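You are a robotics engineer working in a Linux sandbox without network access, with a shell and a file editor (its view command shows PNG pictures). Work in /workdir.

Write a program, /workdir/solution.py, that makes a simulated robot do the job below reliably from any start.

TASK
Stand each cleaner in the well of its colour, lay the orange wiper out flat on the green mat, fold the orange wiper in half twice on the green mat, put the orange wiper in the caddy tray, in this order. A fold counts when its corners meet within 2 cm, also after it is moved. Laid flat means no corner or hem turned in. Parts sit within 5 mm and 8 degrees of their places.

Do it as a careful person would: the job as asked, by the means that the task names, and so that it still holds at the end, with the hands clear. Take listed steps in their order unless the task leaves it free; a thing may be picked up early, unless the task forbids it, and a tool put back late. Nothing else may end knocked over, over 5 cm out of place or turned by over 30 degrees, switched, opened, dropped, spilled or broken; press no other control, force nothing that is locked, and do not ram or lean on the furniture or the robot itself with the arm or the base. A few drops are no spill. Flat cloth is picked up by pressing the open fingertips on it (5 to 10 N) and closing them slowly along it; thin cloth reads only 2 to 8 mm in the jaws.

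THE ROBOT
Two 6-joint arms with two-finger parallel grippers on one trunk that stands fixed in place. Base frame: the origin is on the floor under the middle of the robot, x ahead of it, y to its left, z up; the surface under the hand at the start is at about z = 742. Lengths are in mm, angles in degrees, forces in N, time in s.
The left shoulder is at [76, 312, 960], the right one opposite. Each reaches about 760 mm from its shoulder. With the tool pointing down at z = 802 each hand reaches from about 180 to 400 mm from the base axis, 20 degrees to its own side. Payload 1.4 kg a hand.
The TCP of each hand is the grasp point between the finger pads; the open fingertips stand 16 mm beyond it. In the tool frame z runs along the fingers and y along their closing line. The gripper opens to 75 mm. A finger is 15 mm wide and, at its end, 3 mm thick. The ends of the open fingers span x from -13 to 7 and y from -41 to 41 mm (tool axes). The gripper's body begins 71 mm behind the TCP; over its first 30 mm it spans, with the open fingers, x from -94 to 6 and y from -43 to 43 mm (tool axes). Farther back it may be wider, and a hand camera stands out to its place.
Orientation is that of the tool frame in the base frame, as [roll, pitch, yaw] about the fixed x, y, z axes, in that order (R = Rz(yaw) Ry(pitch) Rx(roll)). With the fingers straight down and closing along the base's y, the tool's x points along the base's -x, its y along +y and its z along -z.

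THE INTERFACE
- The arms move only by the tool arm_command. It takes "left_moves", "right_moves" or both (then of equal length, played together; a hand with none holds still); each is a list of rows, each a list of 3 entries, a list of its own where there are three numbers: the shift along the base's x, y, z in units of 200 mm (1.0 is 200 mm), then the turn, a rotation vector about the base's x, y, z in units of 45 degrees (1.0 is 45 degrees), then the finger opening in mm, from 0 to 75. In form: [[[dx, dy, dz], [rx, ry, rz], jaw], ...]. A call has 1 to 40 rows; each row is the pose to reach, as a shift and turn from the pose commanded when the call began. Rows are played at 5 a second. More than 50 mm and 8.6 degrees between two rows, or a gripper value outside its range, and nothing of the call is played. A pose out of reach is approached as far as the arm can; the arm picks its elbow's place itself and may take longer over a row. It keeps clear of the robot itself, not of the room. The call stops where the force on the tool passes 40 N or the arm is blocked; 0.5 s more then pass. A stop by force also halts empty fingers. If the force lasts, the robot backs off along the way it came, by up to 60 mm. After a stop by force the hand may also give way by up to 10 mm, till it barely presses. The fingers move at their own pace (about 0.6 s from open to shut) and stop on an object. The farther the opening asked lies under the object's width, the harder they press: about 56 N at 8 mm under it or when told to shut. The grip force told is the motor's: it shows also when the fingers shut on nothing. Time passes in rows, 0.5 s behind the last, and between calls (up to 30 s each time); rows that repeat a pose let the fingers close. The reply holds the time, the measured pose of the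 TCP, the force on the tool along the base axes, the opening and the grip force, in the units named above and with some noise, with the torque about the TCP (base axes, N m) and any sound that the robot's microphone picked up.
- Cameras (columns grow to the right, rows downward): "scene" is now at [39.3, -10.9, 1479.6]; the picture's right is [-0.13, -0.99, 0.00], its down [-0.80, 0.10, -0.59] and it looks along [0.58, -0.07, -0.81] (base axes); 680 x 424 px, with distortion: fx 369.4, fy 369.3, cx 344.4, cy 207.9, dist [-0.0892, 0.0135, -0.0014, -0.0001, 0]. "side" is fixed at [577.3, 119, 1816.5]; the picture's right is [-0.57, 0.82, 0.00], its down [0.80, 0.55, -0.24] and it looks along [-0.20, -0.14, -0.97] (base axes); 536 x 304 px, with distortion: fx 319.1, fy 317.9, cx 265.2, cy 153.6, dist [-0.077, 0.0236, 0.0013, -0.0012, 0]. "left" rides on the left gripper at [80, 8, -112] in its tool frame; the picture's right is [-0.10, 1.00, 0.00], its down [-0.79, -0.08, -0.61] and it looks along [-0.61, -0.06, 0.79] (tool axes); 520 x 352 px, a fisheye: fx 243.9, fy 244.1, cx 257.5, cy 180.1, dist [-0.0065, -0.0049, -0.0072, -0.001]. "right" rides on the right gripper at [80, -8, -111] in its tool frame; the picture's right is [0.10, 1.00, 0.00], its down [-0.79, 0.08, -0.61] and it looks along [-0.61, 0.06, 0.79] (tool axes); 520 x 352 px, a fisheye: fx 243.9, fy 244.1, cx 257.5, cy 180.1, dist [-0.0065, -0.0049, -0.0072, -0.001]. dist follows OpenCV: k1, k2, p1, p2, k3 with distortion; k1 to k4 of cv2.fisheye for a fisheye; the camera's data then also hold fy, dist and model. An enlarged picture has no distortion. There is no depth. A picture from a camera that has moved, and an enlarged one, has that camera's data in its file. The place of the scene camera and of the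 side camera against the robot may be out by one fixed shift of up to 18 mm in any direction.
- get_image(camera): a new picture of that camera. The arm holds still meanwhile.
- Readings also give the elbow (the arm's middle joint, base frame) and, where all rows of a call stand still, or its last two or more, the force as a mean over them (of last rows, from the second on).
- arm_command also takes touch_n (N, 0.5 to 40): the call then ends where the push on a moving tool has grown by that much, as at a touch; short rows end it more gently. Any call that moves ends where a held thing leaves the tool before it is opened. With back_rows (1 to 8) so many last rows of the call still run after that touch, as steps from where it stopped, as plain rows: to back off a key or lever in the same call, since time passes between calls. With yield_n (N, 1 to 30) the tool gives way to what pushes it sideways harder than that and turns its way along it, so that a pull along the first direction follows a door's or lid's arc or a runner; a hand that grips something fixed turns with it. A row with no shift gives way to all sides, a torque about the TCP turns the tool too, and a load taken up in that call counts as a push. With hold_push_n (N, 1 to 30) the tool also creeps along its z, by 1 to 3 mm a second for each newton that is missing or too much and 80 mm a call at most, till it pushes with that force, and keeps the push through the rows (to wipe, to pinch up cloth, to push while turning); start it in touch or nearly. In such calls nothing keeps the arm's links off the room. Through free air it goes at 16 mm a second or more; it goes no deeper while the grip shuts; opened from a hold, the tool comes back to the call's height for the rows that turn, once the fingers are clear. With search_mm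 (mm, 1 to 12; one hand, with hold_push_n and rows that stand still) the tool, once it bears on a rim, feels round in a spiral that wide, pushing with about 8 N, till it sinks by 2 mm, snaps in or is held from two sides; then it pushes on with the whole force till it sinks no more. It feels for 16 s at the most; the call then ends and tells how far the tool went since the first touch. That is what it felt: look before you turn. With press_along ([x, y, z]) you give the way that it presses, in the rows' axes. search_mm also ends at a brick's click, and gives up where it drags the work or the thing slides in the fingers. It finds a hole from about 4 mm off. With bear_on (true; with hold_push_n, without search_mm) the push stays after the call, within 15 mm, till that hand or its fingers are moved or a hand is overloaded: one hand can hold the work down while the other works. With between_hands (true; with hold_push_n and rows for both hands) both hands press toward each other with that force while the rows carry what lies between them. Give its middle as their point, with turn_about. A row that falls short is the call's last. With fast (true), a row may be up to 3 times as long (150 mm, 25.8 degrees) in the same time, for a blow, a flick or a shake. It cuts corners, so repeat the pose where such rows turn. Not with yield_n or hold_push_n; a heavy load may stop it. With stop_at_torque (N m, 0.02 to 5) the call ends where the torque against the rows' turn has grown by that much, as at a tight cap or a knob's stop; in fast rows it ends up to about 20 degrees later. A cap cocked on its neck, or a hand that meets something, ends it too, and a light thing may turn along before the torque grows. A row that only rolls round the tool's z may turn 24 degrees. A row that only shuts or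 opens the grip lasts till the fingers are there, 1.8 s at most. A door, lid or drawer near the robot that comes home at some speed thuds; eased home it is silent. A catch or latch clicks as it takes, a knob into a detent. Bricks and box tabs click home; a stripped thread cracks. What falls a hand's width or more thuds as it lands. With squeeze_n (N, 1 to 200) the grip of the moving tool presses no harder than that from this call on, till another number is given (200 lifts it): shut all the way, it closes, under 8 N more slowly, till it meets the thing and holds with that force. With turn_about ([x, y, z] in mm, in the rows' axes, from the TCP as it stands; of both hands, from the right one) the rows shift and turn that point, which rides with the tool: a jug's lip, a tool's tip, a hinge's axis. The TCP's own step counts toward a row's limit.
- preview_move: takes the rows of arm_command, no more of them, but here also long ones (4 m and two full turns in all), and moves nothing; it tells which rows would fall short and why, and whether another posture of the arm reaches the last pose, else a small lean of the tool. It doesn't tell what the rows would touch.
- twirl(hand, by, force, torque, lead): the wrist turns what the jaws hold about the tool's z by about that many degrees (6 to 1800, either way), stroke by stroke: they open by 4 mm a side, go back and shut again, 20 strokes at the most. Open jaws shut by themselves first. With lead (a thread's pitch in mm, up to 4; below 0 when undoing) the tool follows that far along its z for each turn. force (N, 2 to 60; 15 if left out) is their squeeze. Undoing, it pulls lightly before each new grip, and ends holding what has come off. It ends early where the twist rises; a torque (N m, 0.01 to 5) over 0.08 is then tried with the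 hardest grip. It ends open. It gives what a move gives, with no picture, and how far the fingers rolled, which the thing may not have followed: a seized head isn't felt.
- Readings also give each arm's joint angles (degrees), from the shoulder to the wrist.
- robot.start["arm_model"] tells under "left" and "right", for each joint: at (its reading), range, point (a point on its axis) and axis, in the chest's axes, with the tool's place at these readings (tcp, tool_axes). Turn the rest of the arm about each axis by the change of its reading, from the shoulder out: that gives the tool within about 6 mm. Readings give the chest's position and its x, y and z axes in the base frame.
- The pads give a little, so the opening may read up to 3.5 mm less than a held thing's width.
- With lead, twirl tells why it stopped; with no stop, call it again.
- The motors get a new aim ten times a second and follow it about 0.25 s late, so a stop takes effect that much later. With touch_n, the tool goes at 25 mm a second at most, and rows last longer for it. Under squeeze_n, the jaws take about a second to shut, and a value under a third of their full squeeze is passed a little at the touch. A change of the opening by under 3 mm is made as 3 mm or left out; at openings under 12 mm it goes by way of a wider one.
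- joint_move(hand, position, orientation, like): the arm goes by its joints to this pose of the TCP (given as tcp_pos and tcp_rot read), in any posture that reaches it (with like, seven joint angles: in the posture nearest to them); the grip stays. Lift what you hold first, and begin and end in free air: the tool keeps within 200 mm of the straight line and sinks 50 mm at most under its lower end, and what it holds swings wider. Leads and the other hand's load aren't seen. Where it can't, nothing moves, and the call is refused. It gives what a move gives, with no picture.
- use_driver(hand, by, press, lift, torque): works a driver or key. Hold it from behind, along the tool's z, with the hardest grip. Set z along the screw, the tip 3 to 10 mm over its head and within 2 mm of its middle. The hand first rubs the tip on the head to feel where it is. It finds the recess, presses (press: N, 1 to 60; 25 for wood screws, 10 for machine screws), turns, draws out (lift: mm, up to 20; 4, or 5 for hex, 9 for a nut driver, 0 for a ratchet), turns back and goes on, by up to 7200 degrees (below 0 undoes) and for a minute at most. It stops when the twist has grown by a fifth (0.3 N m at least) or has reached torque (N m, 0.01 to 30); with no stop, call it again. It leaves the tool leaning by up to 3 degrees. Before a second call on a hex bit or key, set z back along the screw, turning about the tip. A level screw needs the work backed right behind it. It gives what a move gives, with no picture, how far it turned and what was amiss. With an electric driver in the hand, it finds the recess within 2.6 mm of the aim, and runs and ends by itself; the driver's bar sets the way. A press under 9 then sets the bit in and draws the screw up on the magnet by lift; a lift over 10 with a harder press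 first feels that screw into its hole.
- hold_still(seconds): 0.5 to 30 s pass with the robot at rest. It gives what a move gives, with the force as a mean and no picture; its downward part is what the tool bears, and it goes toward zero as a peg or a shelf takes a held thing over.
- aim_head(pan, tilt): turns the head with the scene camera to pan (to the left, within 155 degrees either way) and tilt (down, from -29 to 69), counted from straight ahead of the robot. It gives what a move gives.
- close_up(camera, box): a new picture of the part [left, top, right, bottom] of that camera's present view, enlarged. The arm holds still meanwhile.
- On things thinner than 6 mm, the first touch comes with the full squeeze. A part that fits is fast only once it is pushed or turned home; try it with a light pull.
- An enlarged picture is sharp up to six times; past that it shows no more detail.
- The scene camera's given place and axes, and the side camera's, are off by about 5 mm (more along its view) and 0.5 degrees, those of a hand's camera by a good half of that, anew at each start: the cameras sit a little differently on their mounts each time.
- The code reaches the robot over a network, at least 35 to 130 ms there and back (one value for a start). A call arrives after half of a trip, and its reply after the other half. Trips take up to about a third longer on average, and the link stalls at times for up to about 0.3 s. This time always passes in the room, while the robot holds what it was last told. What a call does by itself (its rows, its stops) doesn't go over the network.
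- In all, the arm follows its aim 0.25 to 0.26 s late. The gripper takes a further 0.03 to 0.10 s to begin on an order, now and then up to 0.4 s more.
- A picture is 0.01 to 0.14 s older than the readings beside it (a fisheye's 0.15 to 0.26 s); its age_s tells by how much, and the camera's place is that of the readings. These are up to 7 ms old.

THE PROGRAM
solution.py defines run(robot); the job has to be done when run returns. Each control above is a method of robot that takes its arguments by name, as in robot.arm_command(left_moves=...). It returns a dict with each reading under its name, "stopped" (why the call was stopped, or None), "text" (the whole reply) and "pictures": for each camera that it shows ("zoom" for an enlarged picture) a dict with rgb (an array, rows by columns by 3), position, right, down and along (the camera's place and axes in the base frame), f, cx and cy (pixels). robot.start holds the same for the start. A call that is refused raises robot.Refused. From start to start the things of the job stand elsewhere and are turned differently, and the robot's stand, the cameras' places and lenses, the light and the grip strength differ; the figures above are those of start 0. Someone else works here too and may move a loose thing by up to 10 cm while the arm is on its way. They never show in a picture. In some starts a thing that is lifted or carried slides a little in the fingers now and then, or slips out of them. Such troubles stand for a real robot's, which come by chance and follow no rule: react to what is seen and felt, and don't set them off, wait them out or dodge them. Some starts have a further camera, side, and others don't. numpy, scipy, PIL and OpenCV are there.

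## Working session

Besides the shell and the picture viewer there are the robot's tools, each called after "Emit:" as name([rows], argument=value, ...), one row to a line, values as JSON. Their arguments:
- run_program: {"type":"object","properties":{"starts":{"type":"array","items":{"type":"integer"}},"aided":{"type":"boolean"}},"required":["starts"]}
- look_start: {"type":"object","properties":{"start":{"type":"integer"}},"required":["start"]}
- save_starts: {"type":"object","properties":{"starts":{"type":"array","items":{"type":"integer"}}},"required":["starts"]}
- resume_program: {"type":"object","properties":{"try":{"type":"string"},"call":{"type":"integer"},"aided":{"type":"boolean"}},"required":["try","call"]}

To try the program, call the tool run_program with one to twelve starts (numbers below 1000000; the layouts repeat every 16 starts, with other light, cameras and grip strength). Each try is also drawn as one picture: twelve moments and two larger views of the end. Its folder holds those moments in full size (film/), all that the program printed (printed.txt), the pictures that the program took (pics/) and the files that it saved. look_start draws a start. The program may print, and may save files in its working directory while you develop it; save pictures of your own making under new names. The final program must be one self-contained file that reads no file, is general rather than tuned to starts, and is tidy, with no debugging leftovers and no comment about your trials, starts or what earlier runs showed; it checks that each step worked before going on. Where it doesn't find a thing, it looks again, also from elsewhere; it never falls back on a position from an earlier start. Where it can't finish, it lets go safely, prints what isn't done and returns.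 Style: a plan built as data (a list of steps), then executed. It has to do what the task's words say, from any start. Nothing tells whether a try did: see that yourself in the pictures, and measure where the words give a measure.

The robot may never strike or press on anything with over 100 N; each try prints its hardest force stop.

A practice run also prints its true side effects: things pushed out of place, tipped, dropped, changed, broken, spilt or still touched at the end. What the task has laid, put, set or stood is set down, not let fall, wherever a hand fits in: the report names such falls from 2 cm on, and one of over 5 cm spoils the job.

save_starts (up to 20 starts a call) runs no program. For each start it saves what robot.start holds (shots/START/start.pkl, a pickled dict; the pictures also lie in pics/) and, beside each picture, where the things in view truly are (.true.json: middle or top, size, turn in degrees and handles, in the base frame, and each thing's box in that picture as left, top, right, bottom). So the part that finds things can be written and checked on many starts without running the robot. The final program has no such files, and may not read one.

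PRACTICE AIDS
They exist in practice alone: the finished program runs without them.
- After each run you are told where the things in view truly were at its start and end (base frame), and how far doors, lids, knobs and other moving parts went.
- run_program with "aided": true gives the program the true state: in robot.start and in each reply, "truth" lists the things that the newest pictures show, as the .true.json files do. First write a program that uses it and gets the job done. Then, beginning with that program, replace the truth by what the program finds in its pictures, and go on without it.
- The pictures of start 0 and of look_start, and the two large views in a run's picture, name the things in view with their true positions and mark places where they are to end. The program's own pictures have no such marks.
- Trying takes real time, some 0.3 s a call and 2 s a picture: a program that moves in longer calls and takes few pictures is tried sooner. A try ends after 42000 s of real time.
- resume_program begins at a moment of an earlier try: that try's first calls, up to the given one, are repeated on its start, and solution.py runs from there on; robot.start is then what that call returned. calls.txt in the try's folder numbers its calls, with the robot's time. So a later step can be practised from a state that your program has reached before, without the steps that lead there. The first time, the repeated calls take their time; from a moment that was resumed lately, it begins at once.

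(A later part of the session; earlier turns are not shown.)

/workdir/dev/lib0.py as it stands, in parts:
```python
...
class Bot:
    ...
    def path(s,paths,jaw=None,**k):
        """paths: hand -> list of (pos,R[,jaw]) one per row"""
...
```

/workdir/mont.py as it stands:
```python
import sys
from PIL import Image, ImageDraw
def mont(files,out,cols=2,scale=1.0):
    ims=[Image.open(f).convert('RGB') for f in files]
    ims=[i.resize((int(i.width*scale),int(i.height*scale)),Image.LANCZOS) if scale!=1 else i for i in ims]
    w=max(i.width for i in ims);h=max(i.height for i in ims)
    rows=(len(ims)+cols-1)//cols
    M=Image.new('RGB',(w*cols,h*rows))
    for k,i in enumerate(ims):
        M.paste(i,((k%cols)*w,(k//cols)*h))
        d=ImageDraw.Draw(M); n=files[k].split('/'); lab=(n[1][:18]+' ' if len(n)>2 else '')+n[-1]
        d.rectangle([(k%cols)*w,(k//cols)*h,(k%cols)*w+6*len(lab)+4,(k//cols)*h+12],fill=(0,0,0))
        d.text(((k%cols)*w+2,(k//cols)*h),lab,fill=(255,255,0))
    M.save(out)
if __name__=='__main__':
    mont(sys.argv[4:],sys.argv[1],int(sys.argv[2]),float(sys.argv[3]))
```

View /workdir/v/m.png

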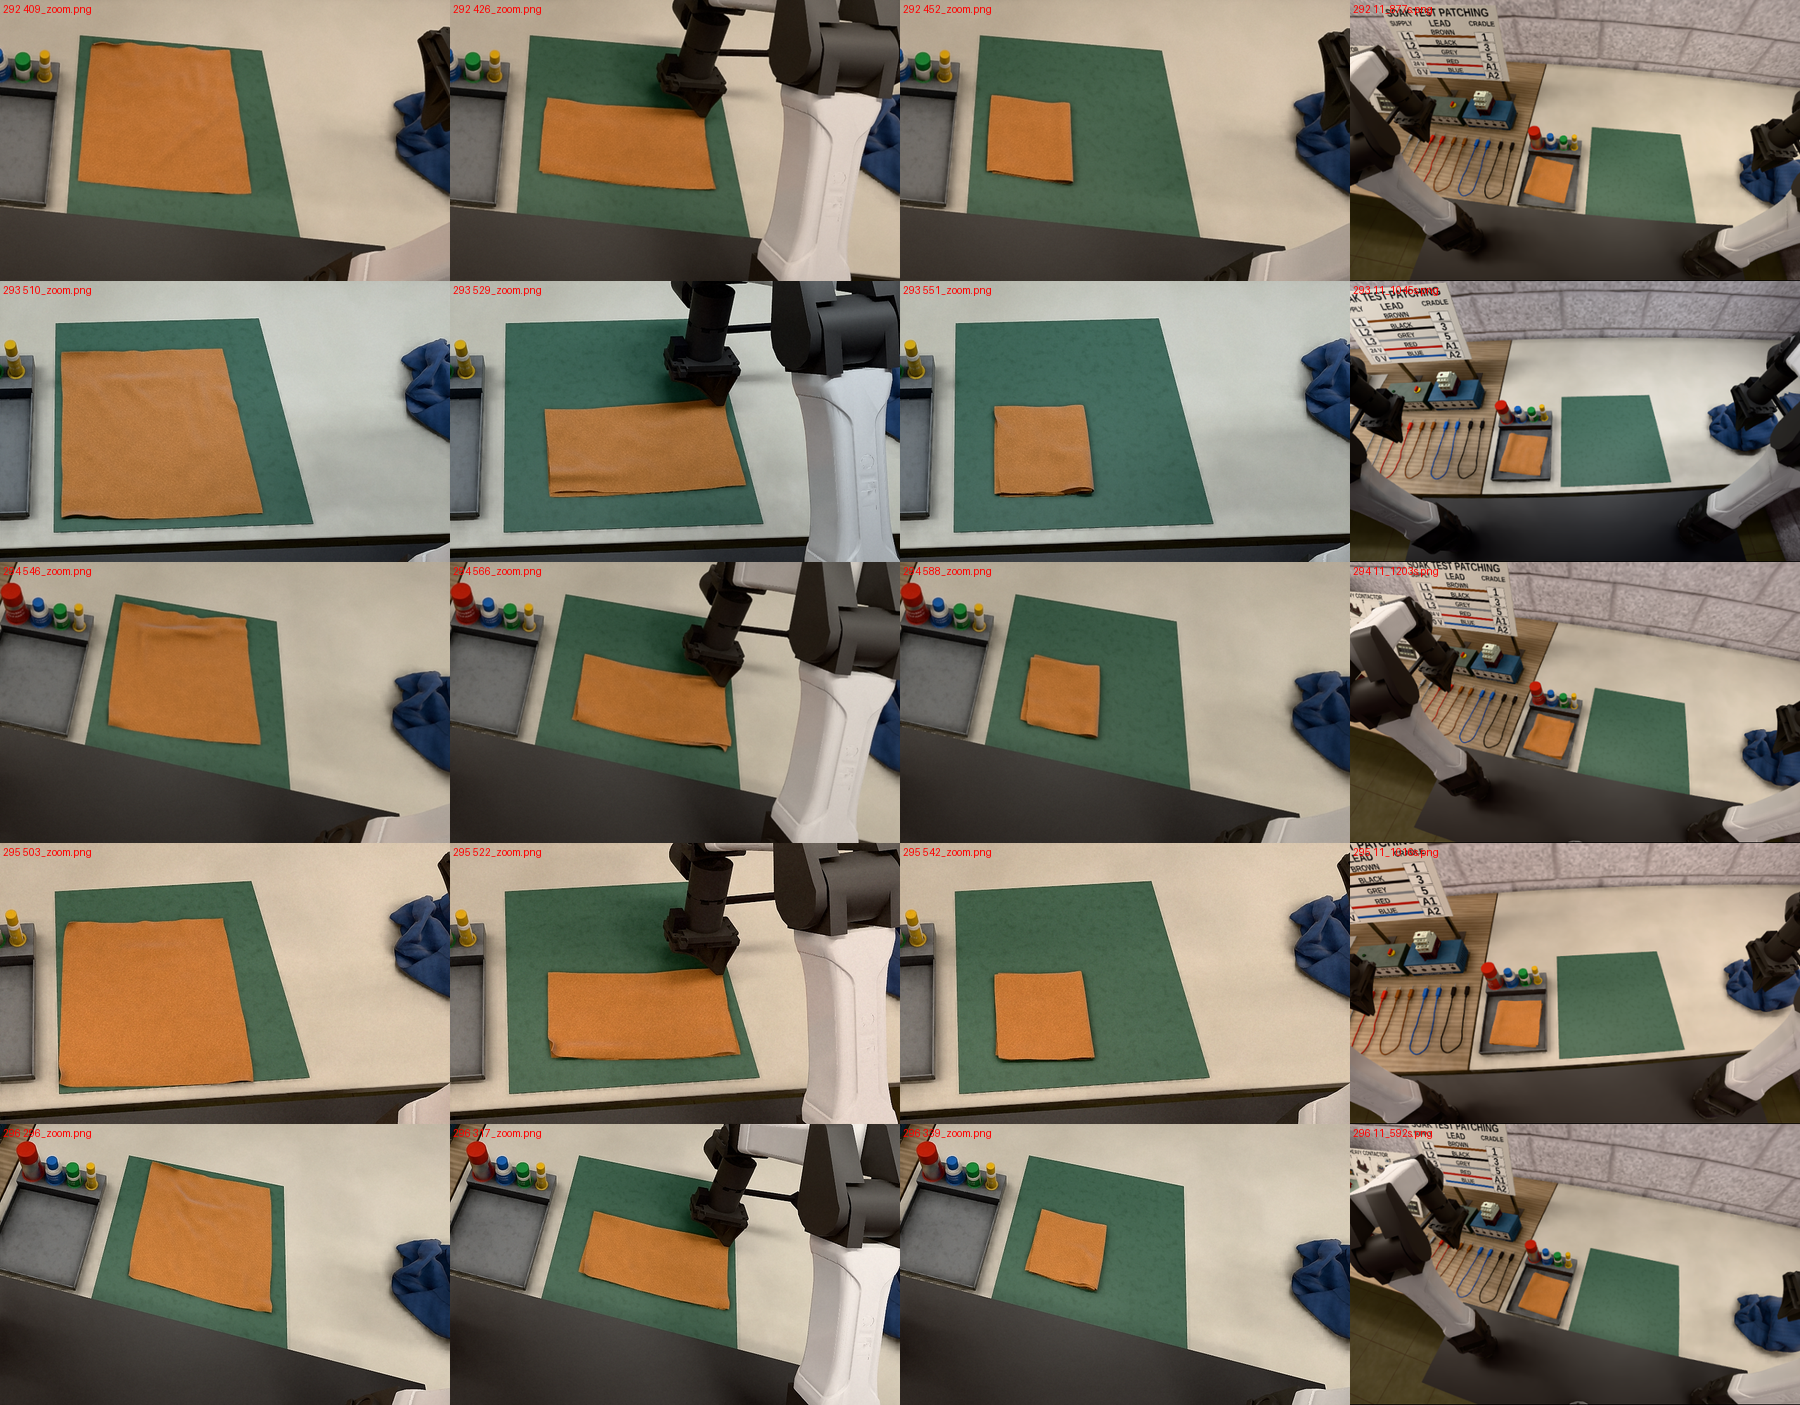

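View /workdir/v/m2.png

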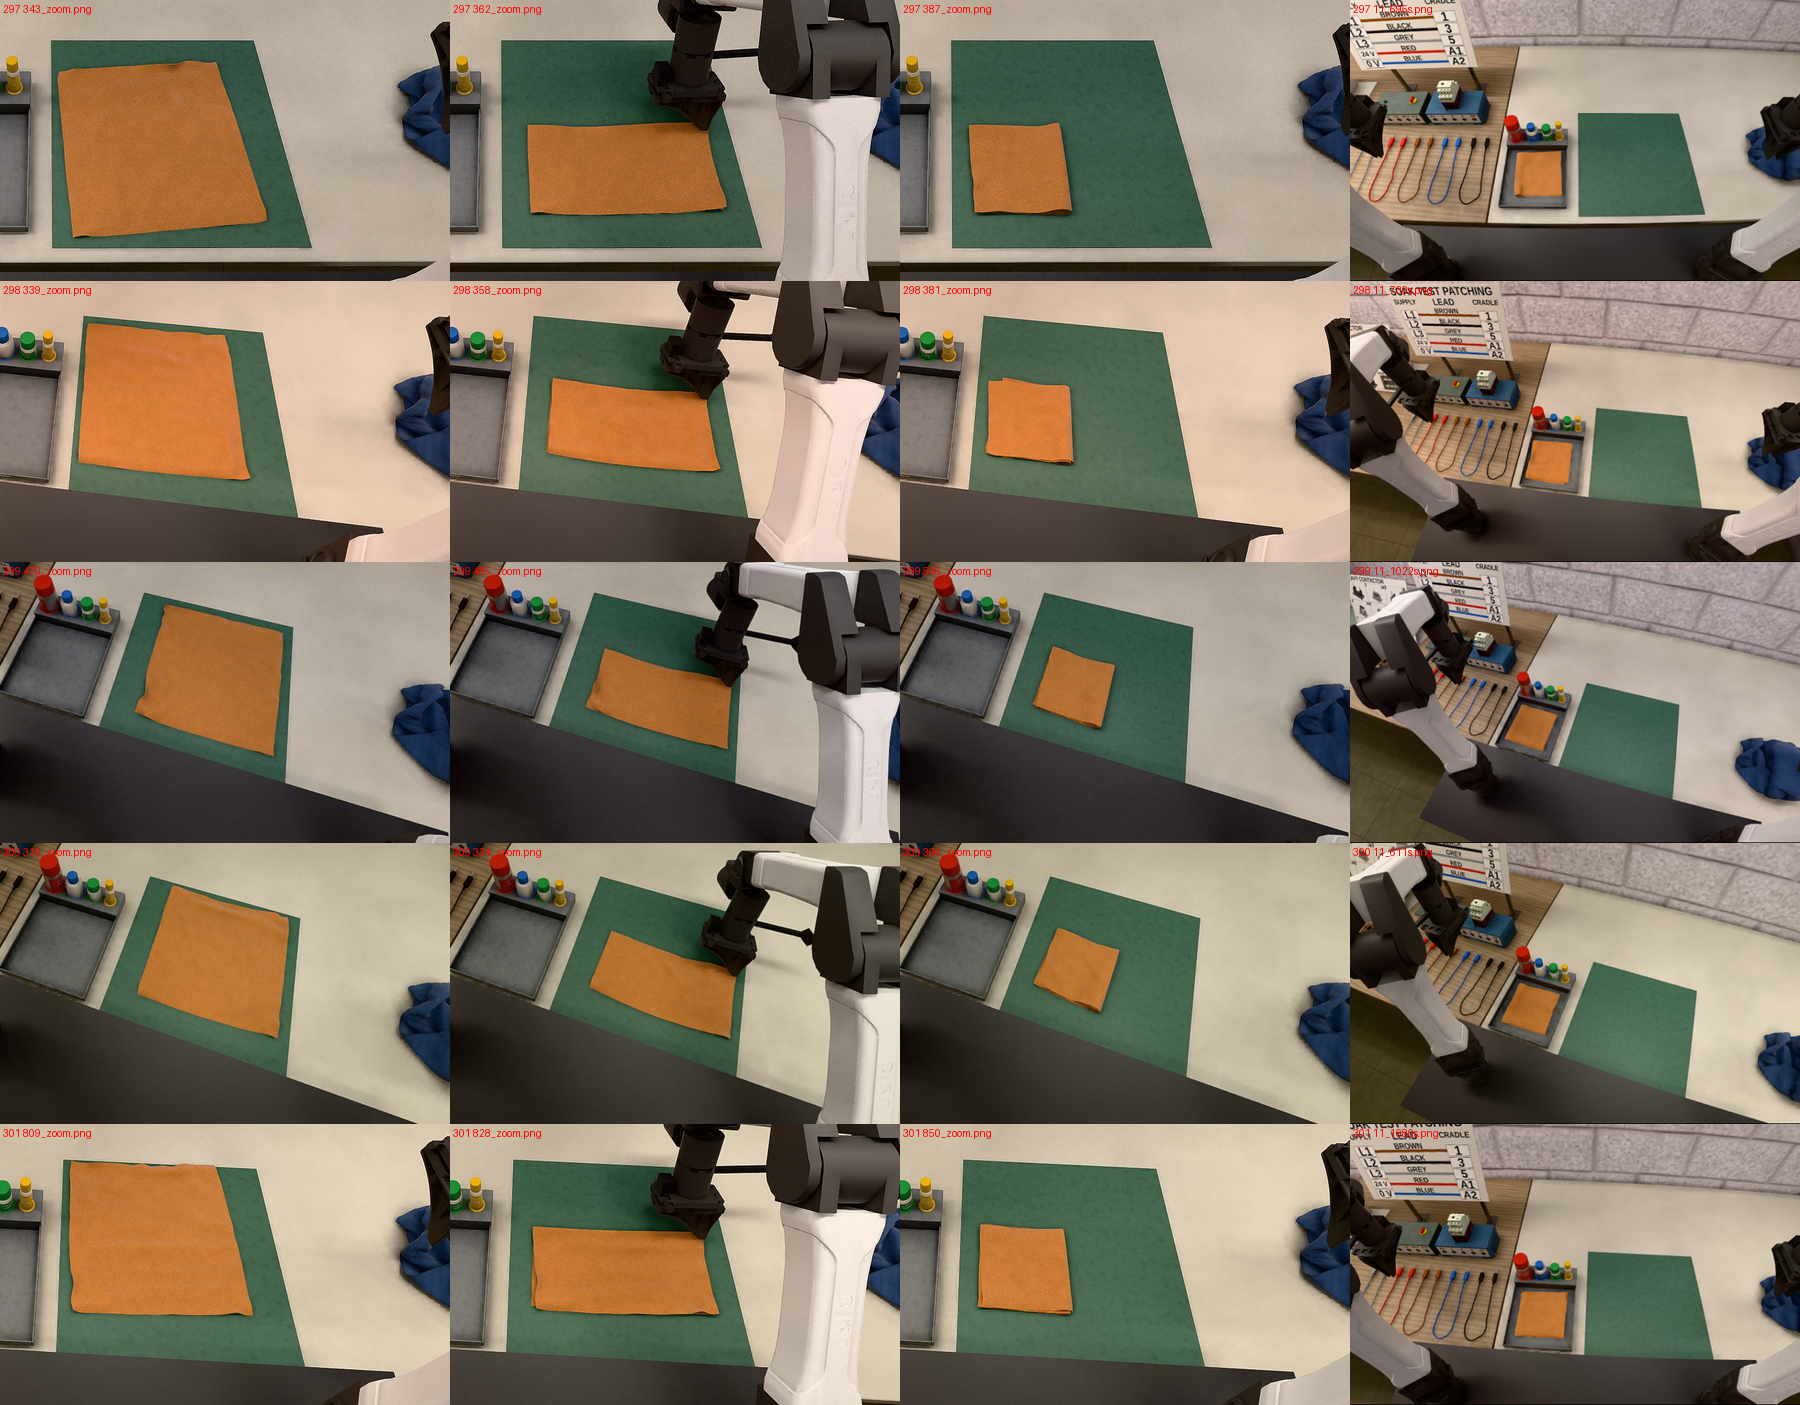

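View /workdir/runs/149_start301/film.png

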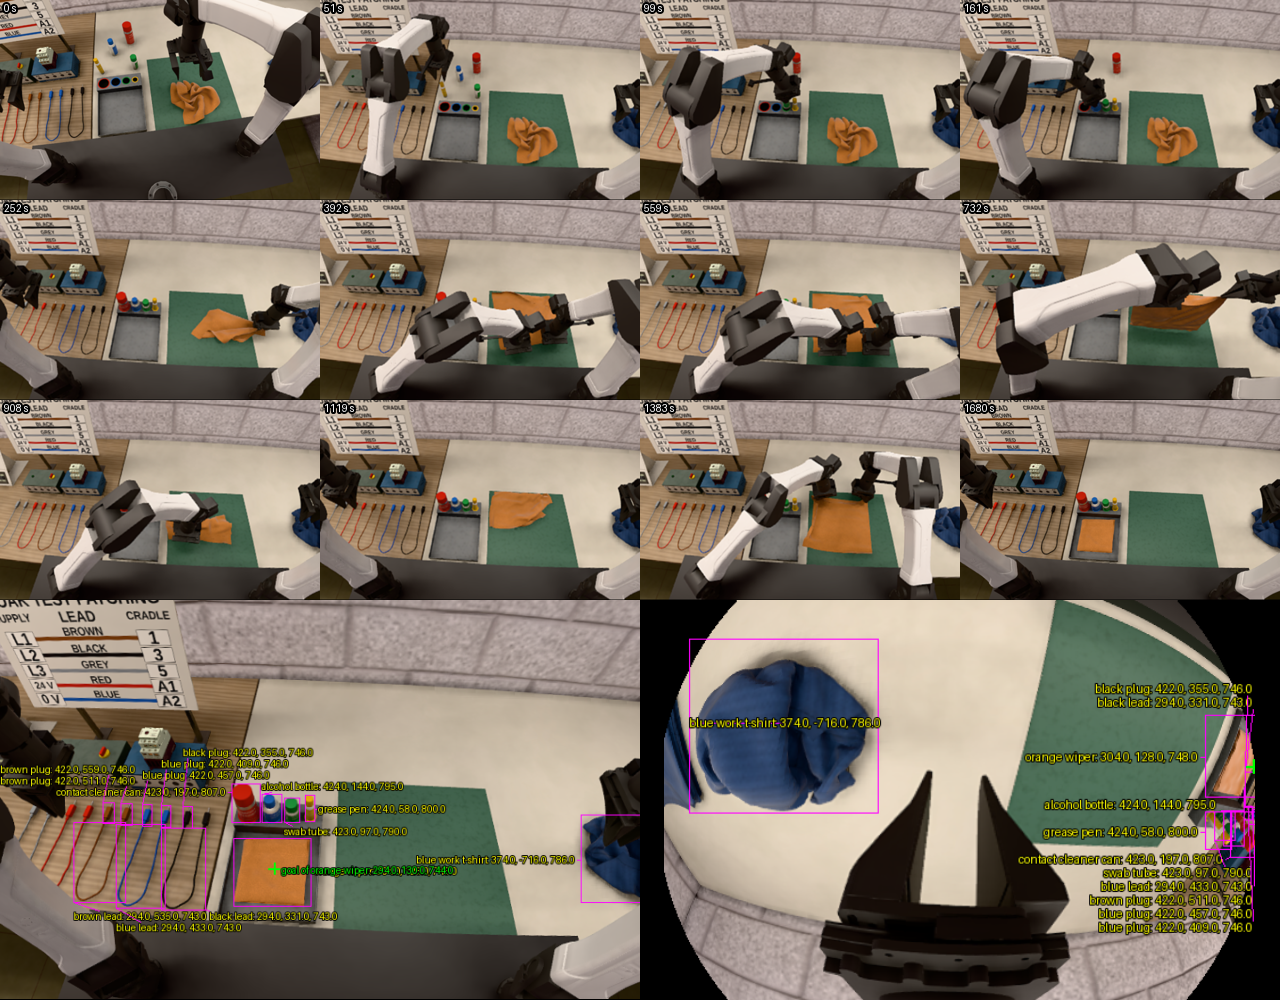

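```bash
cd /workdir; python - <<'E'
import glob, os
P=sorted(glob.glob('runs/149_start301/pics/*.png'),key=lambda f:int(os.path.basename(f).split('_')[0]))
P=[f for f in P if 42<int(os.path.basename(f).split('_')[0])<235]
os.system('python mont.py v/m.png 8 0.33 '+' '.join(P[:56]))
E
```

```text
(no output)
```

View /workdir/v/m.png

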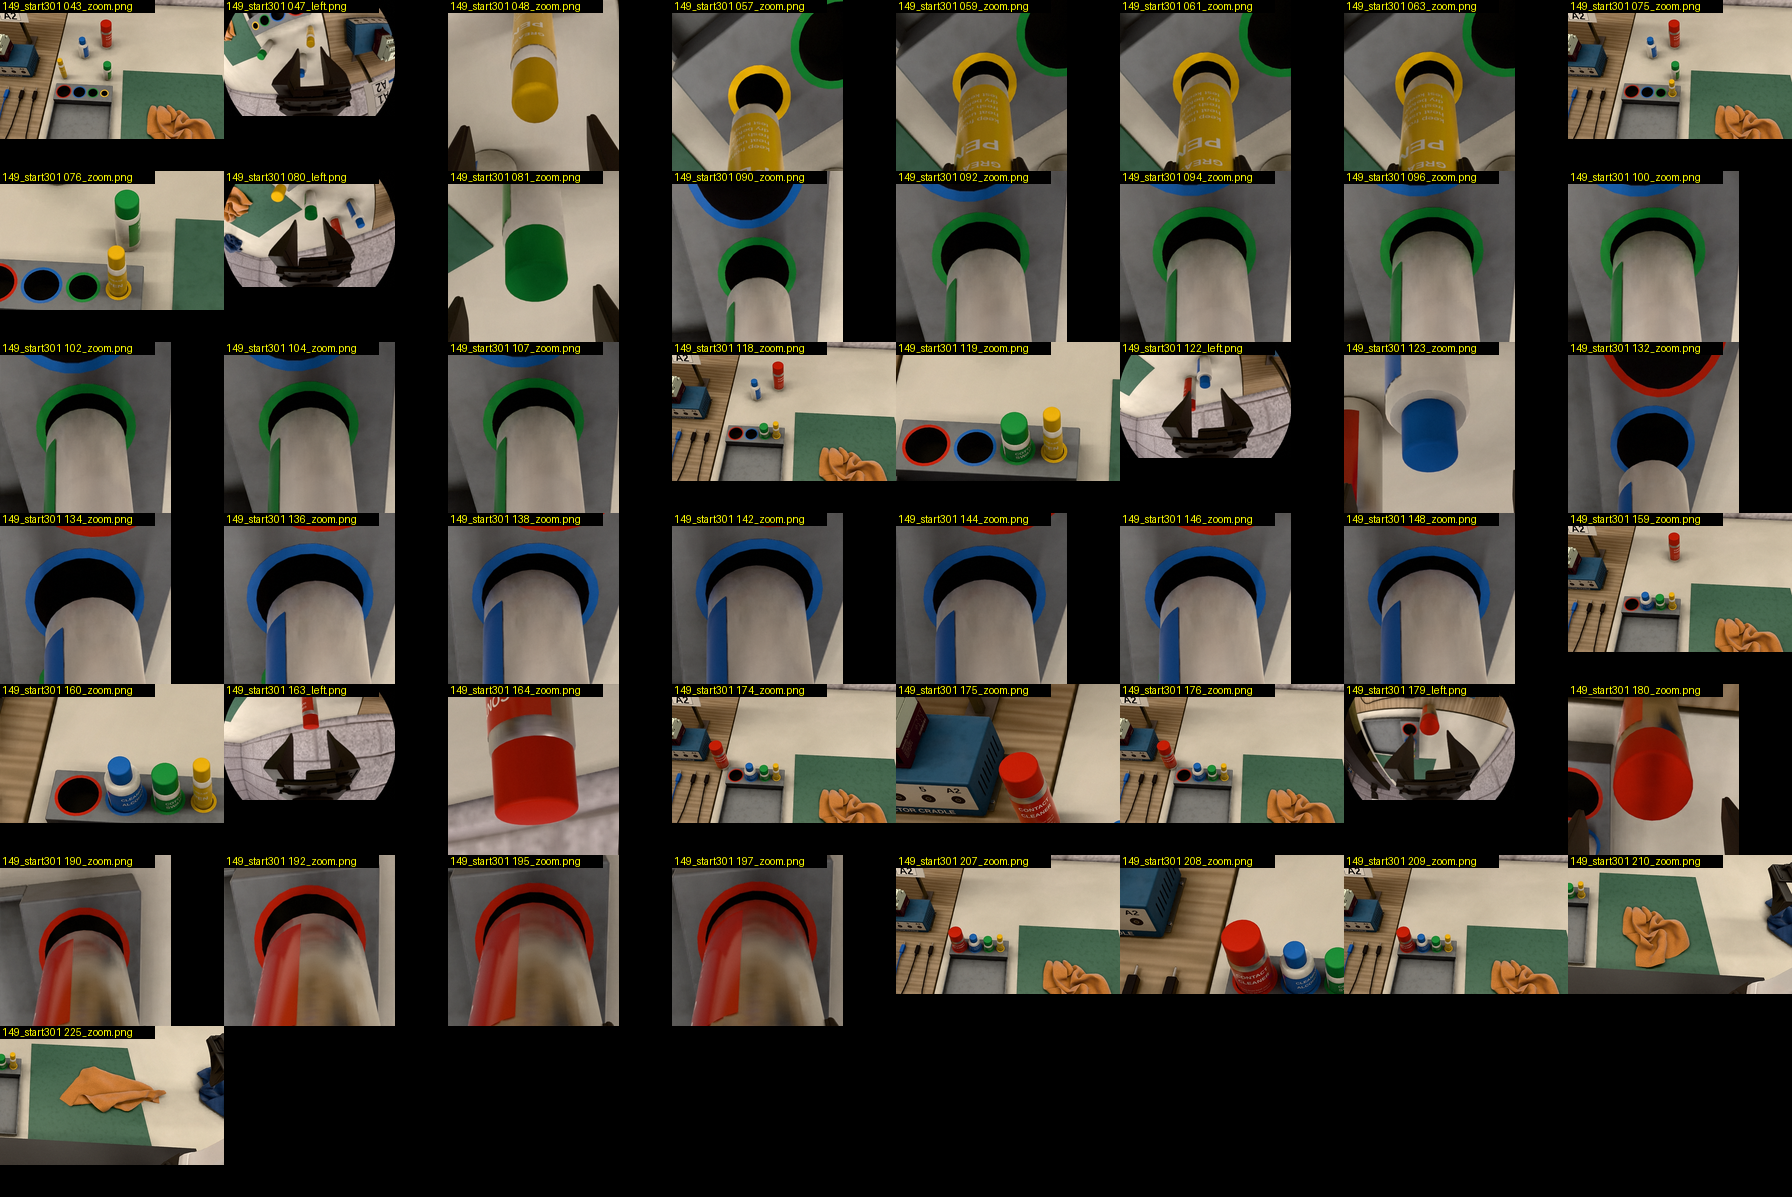

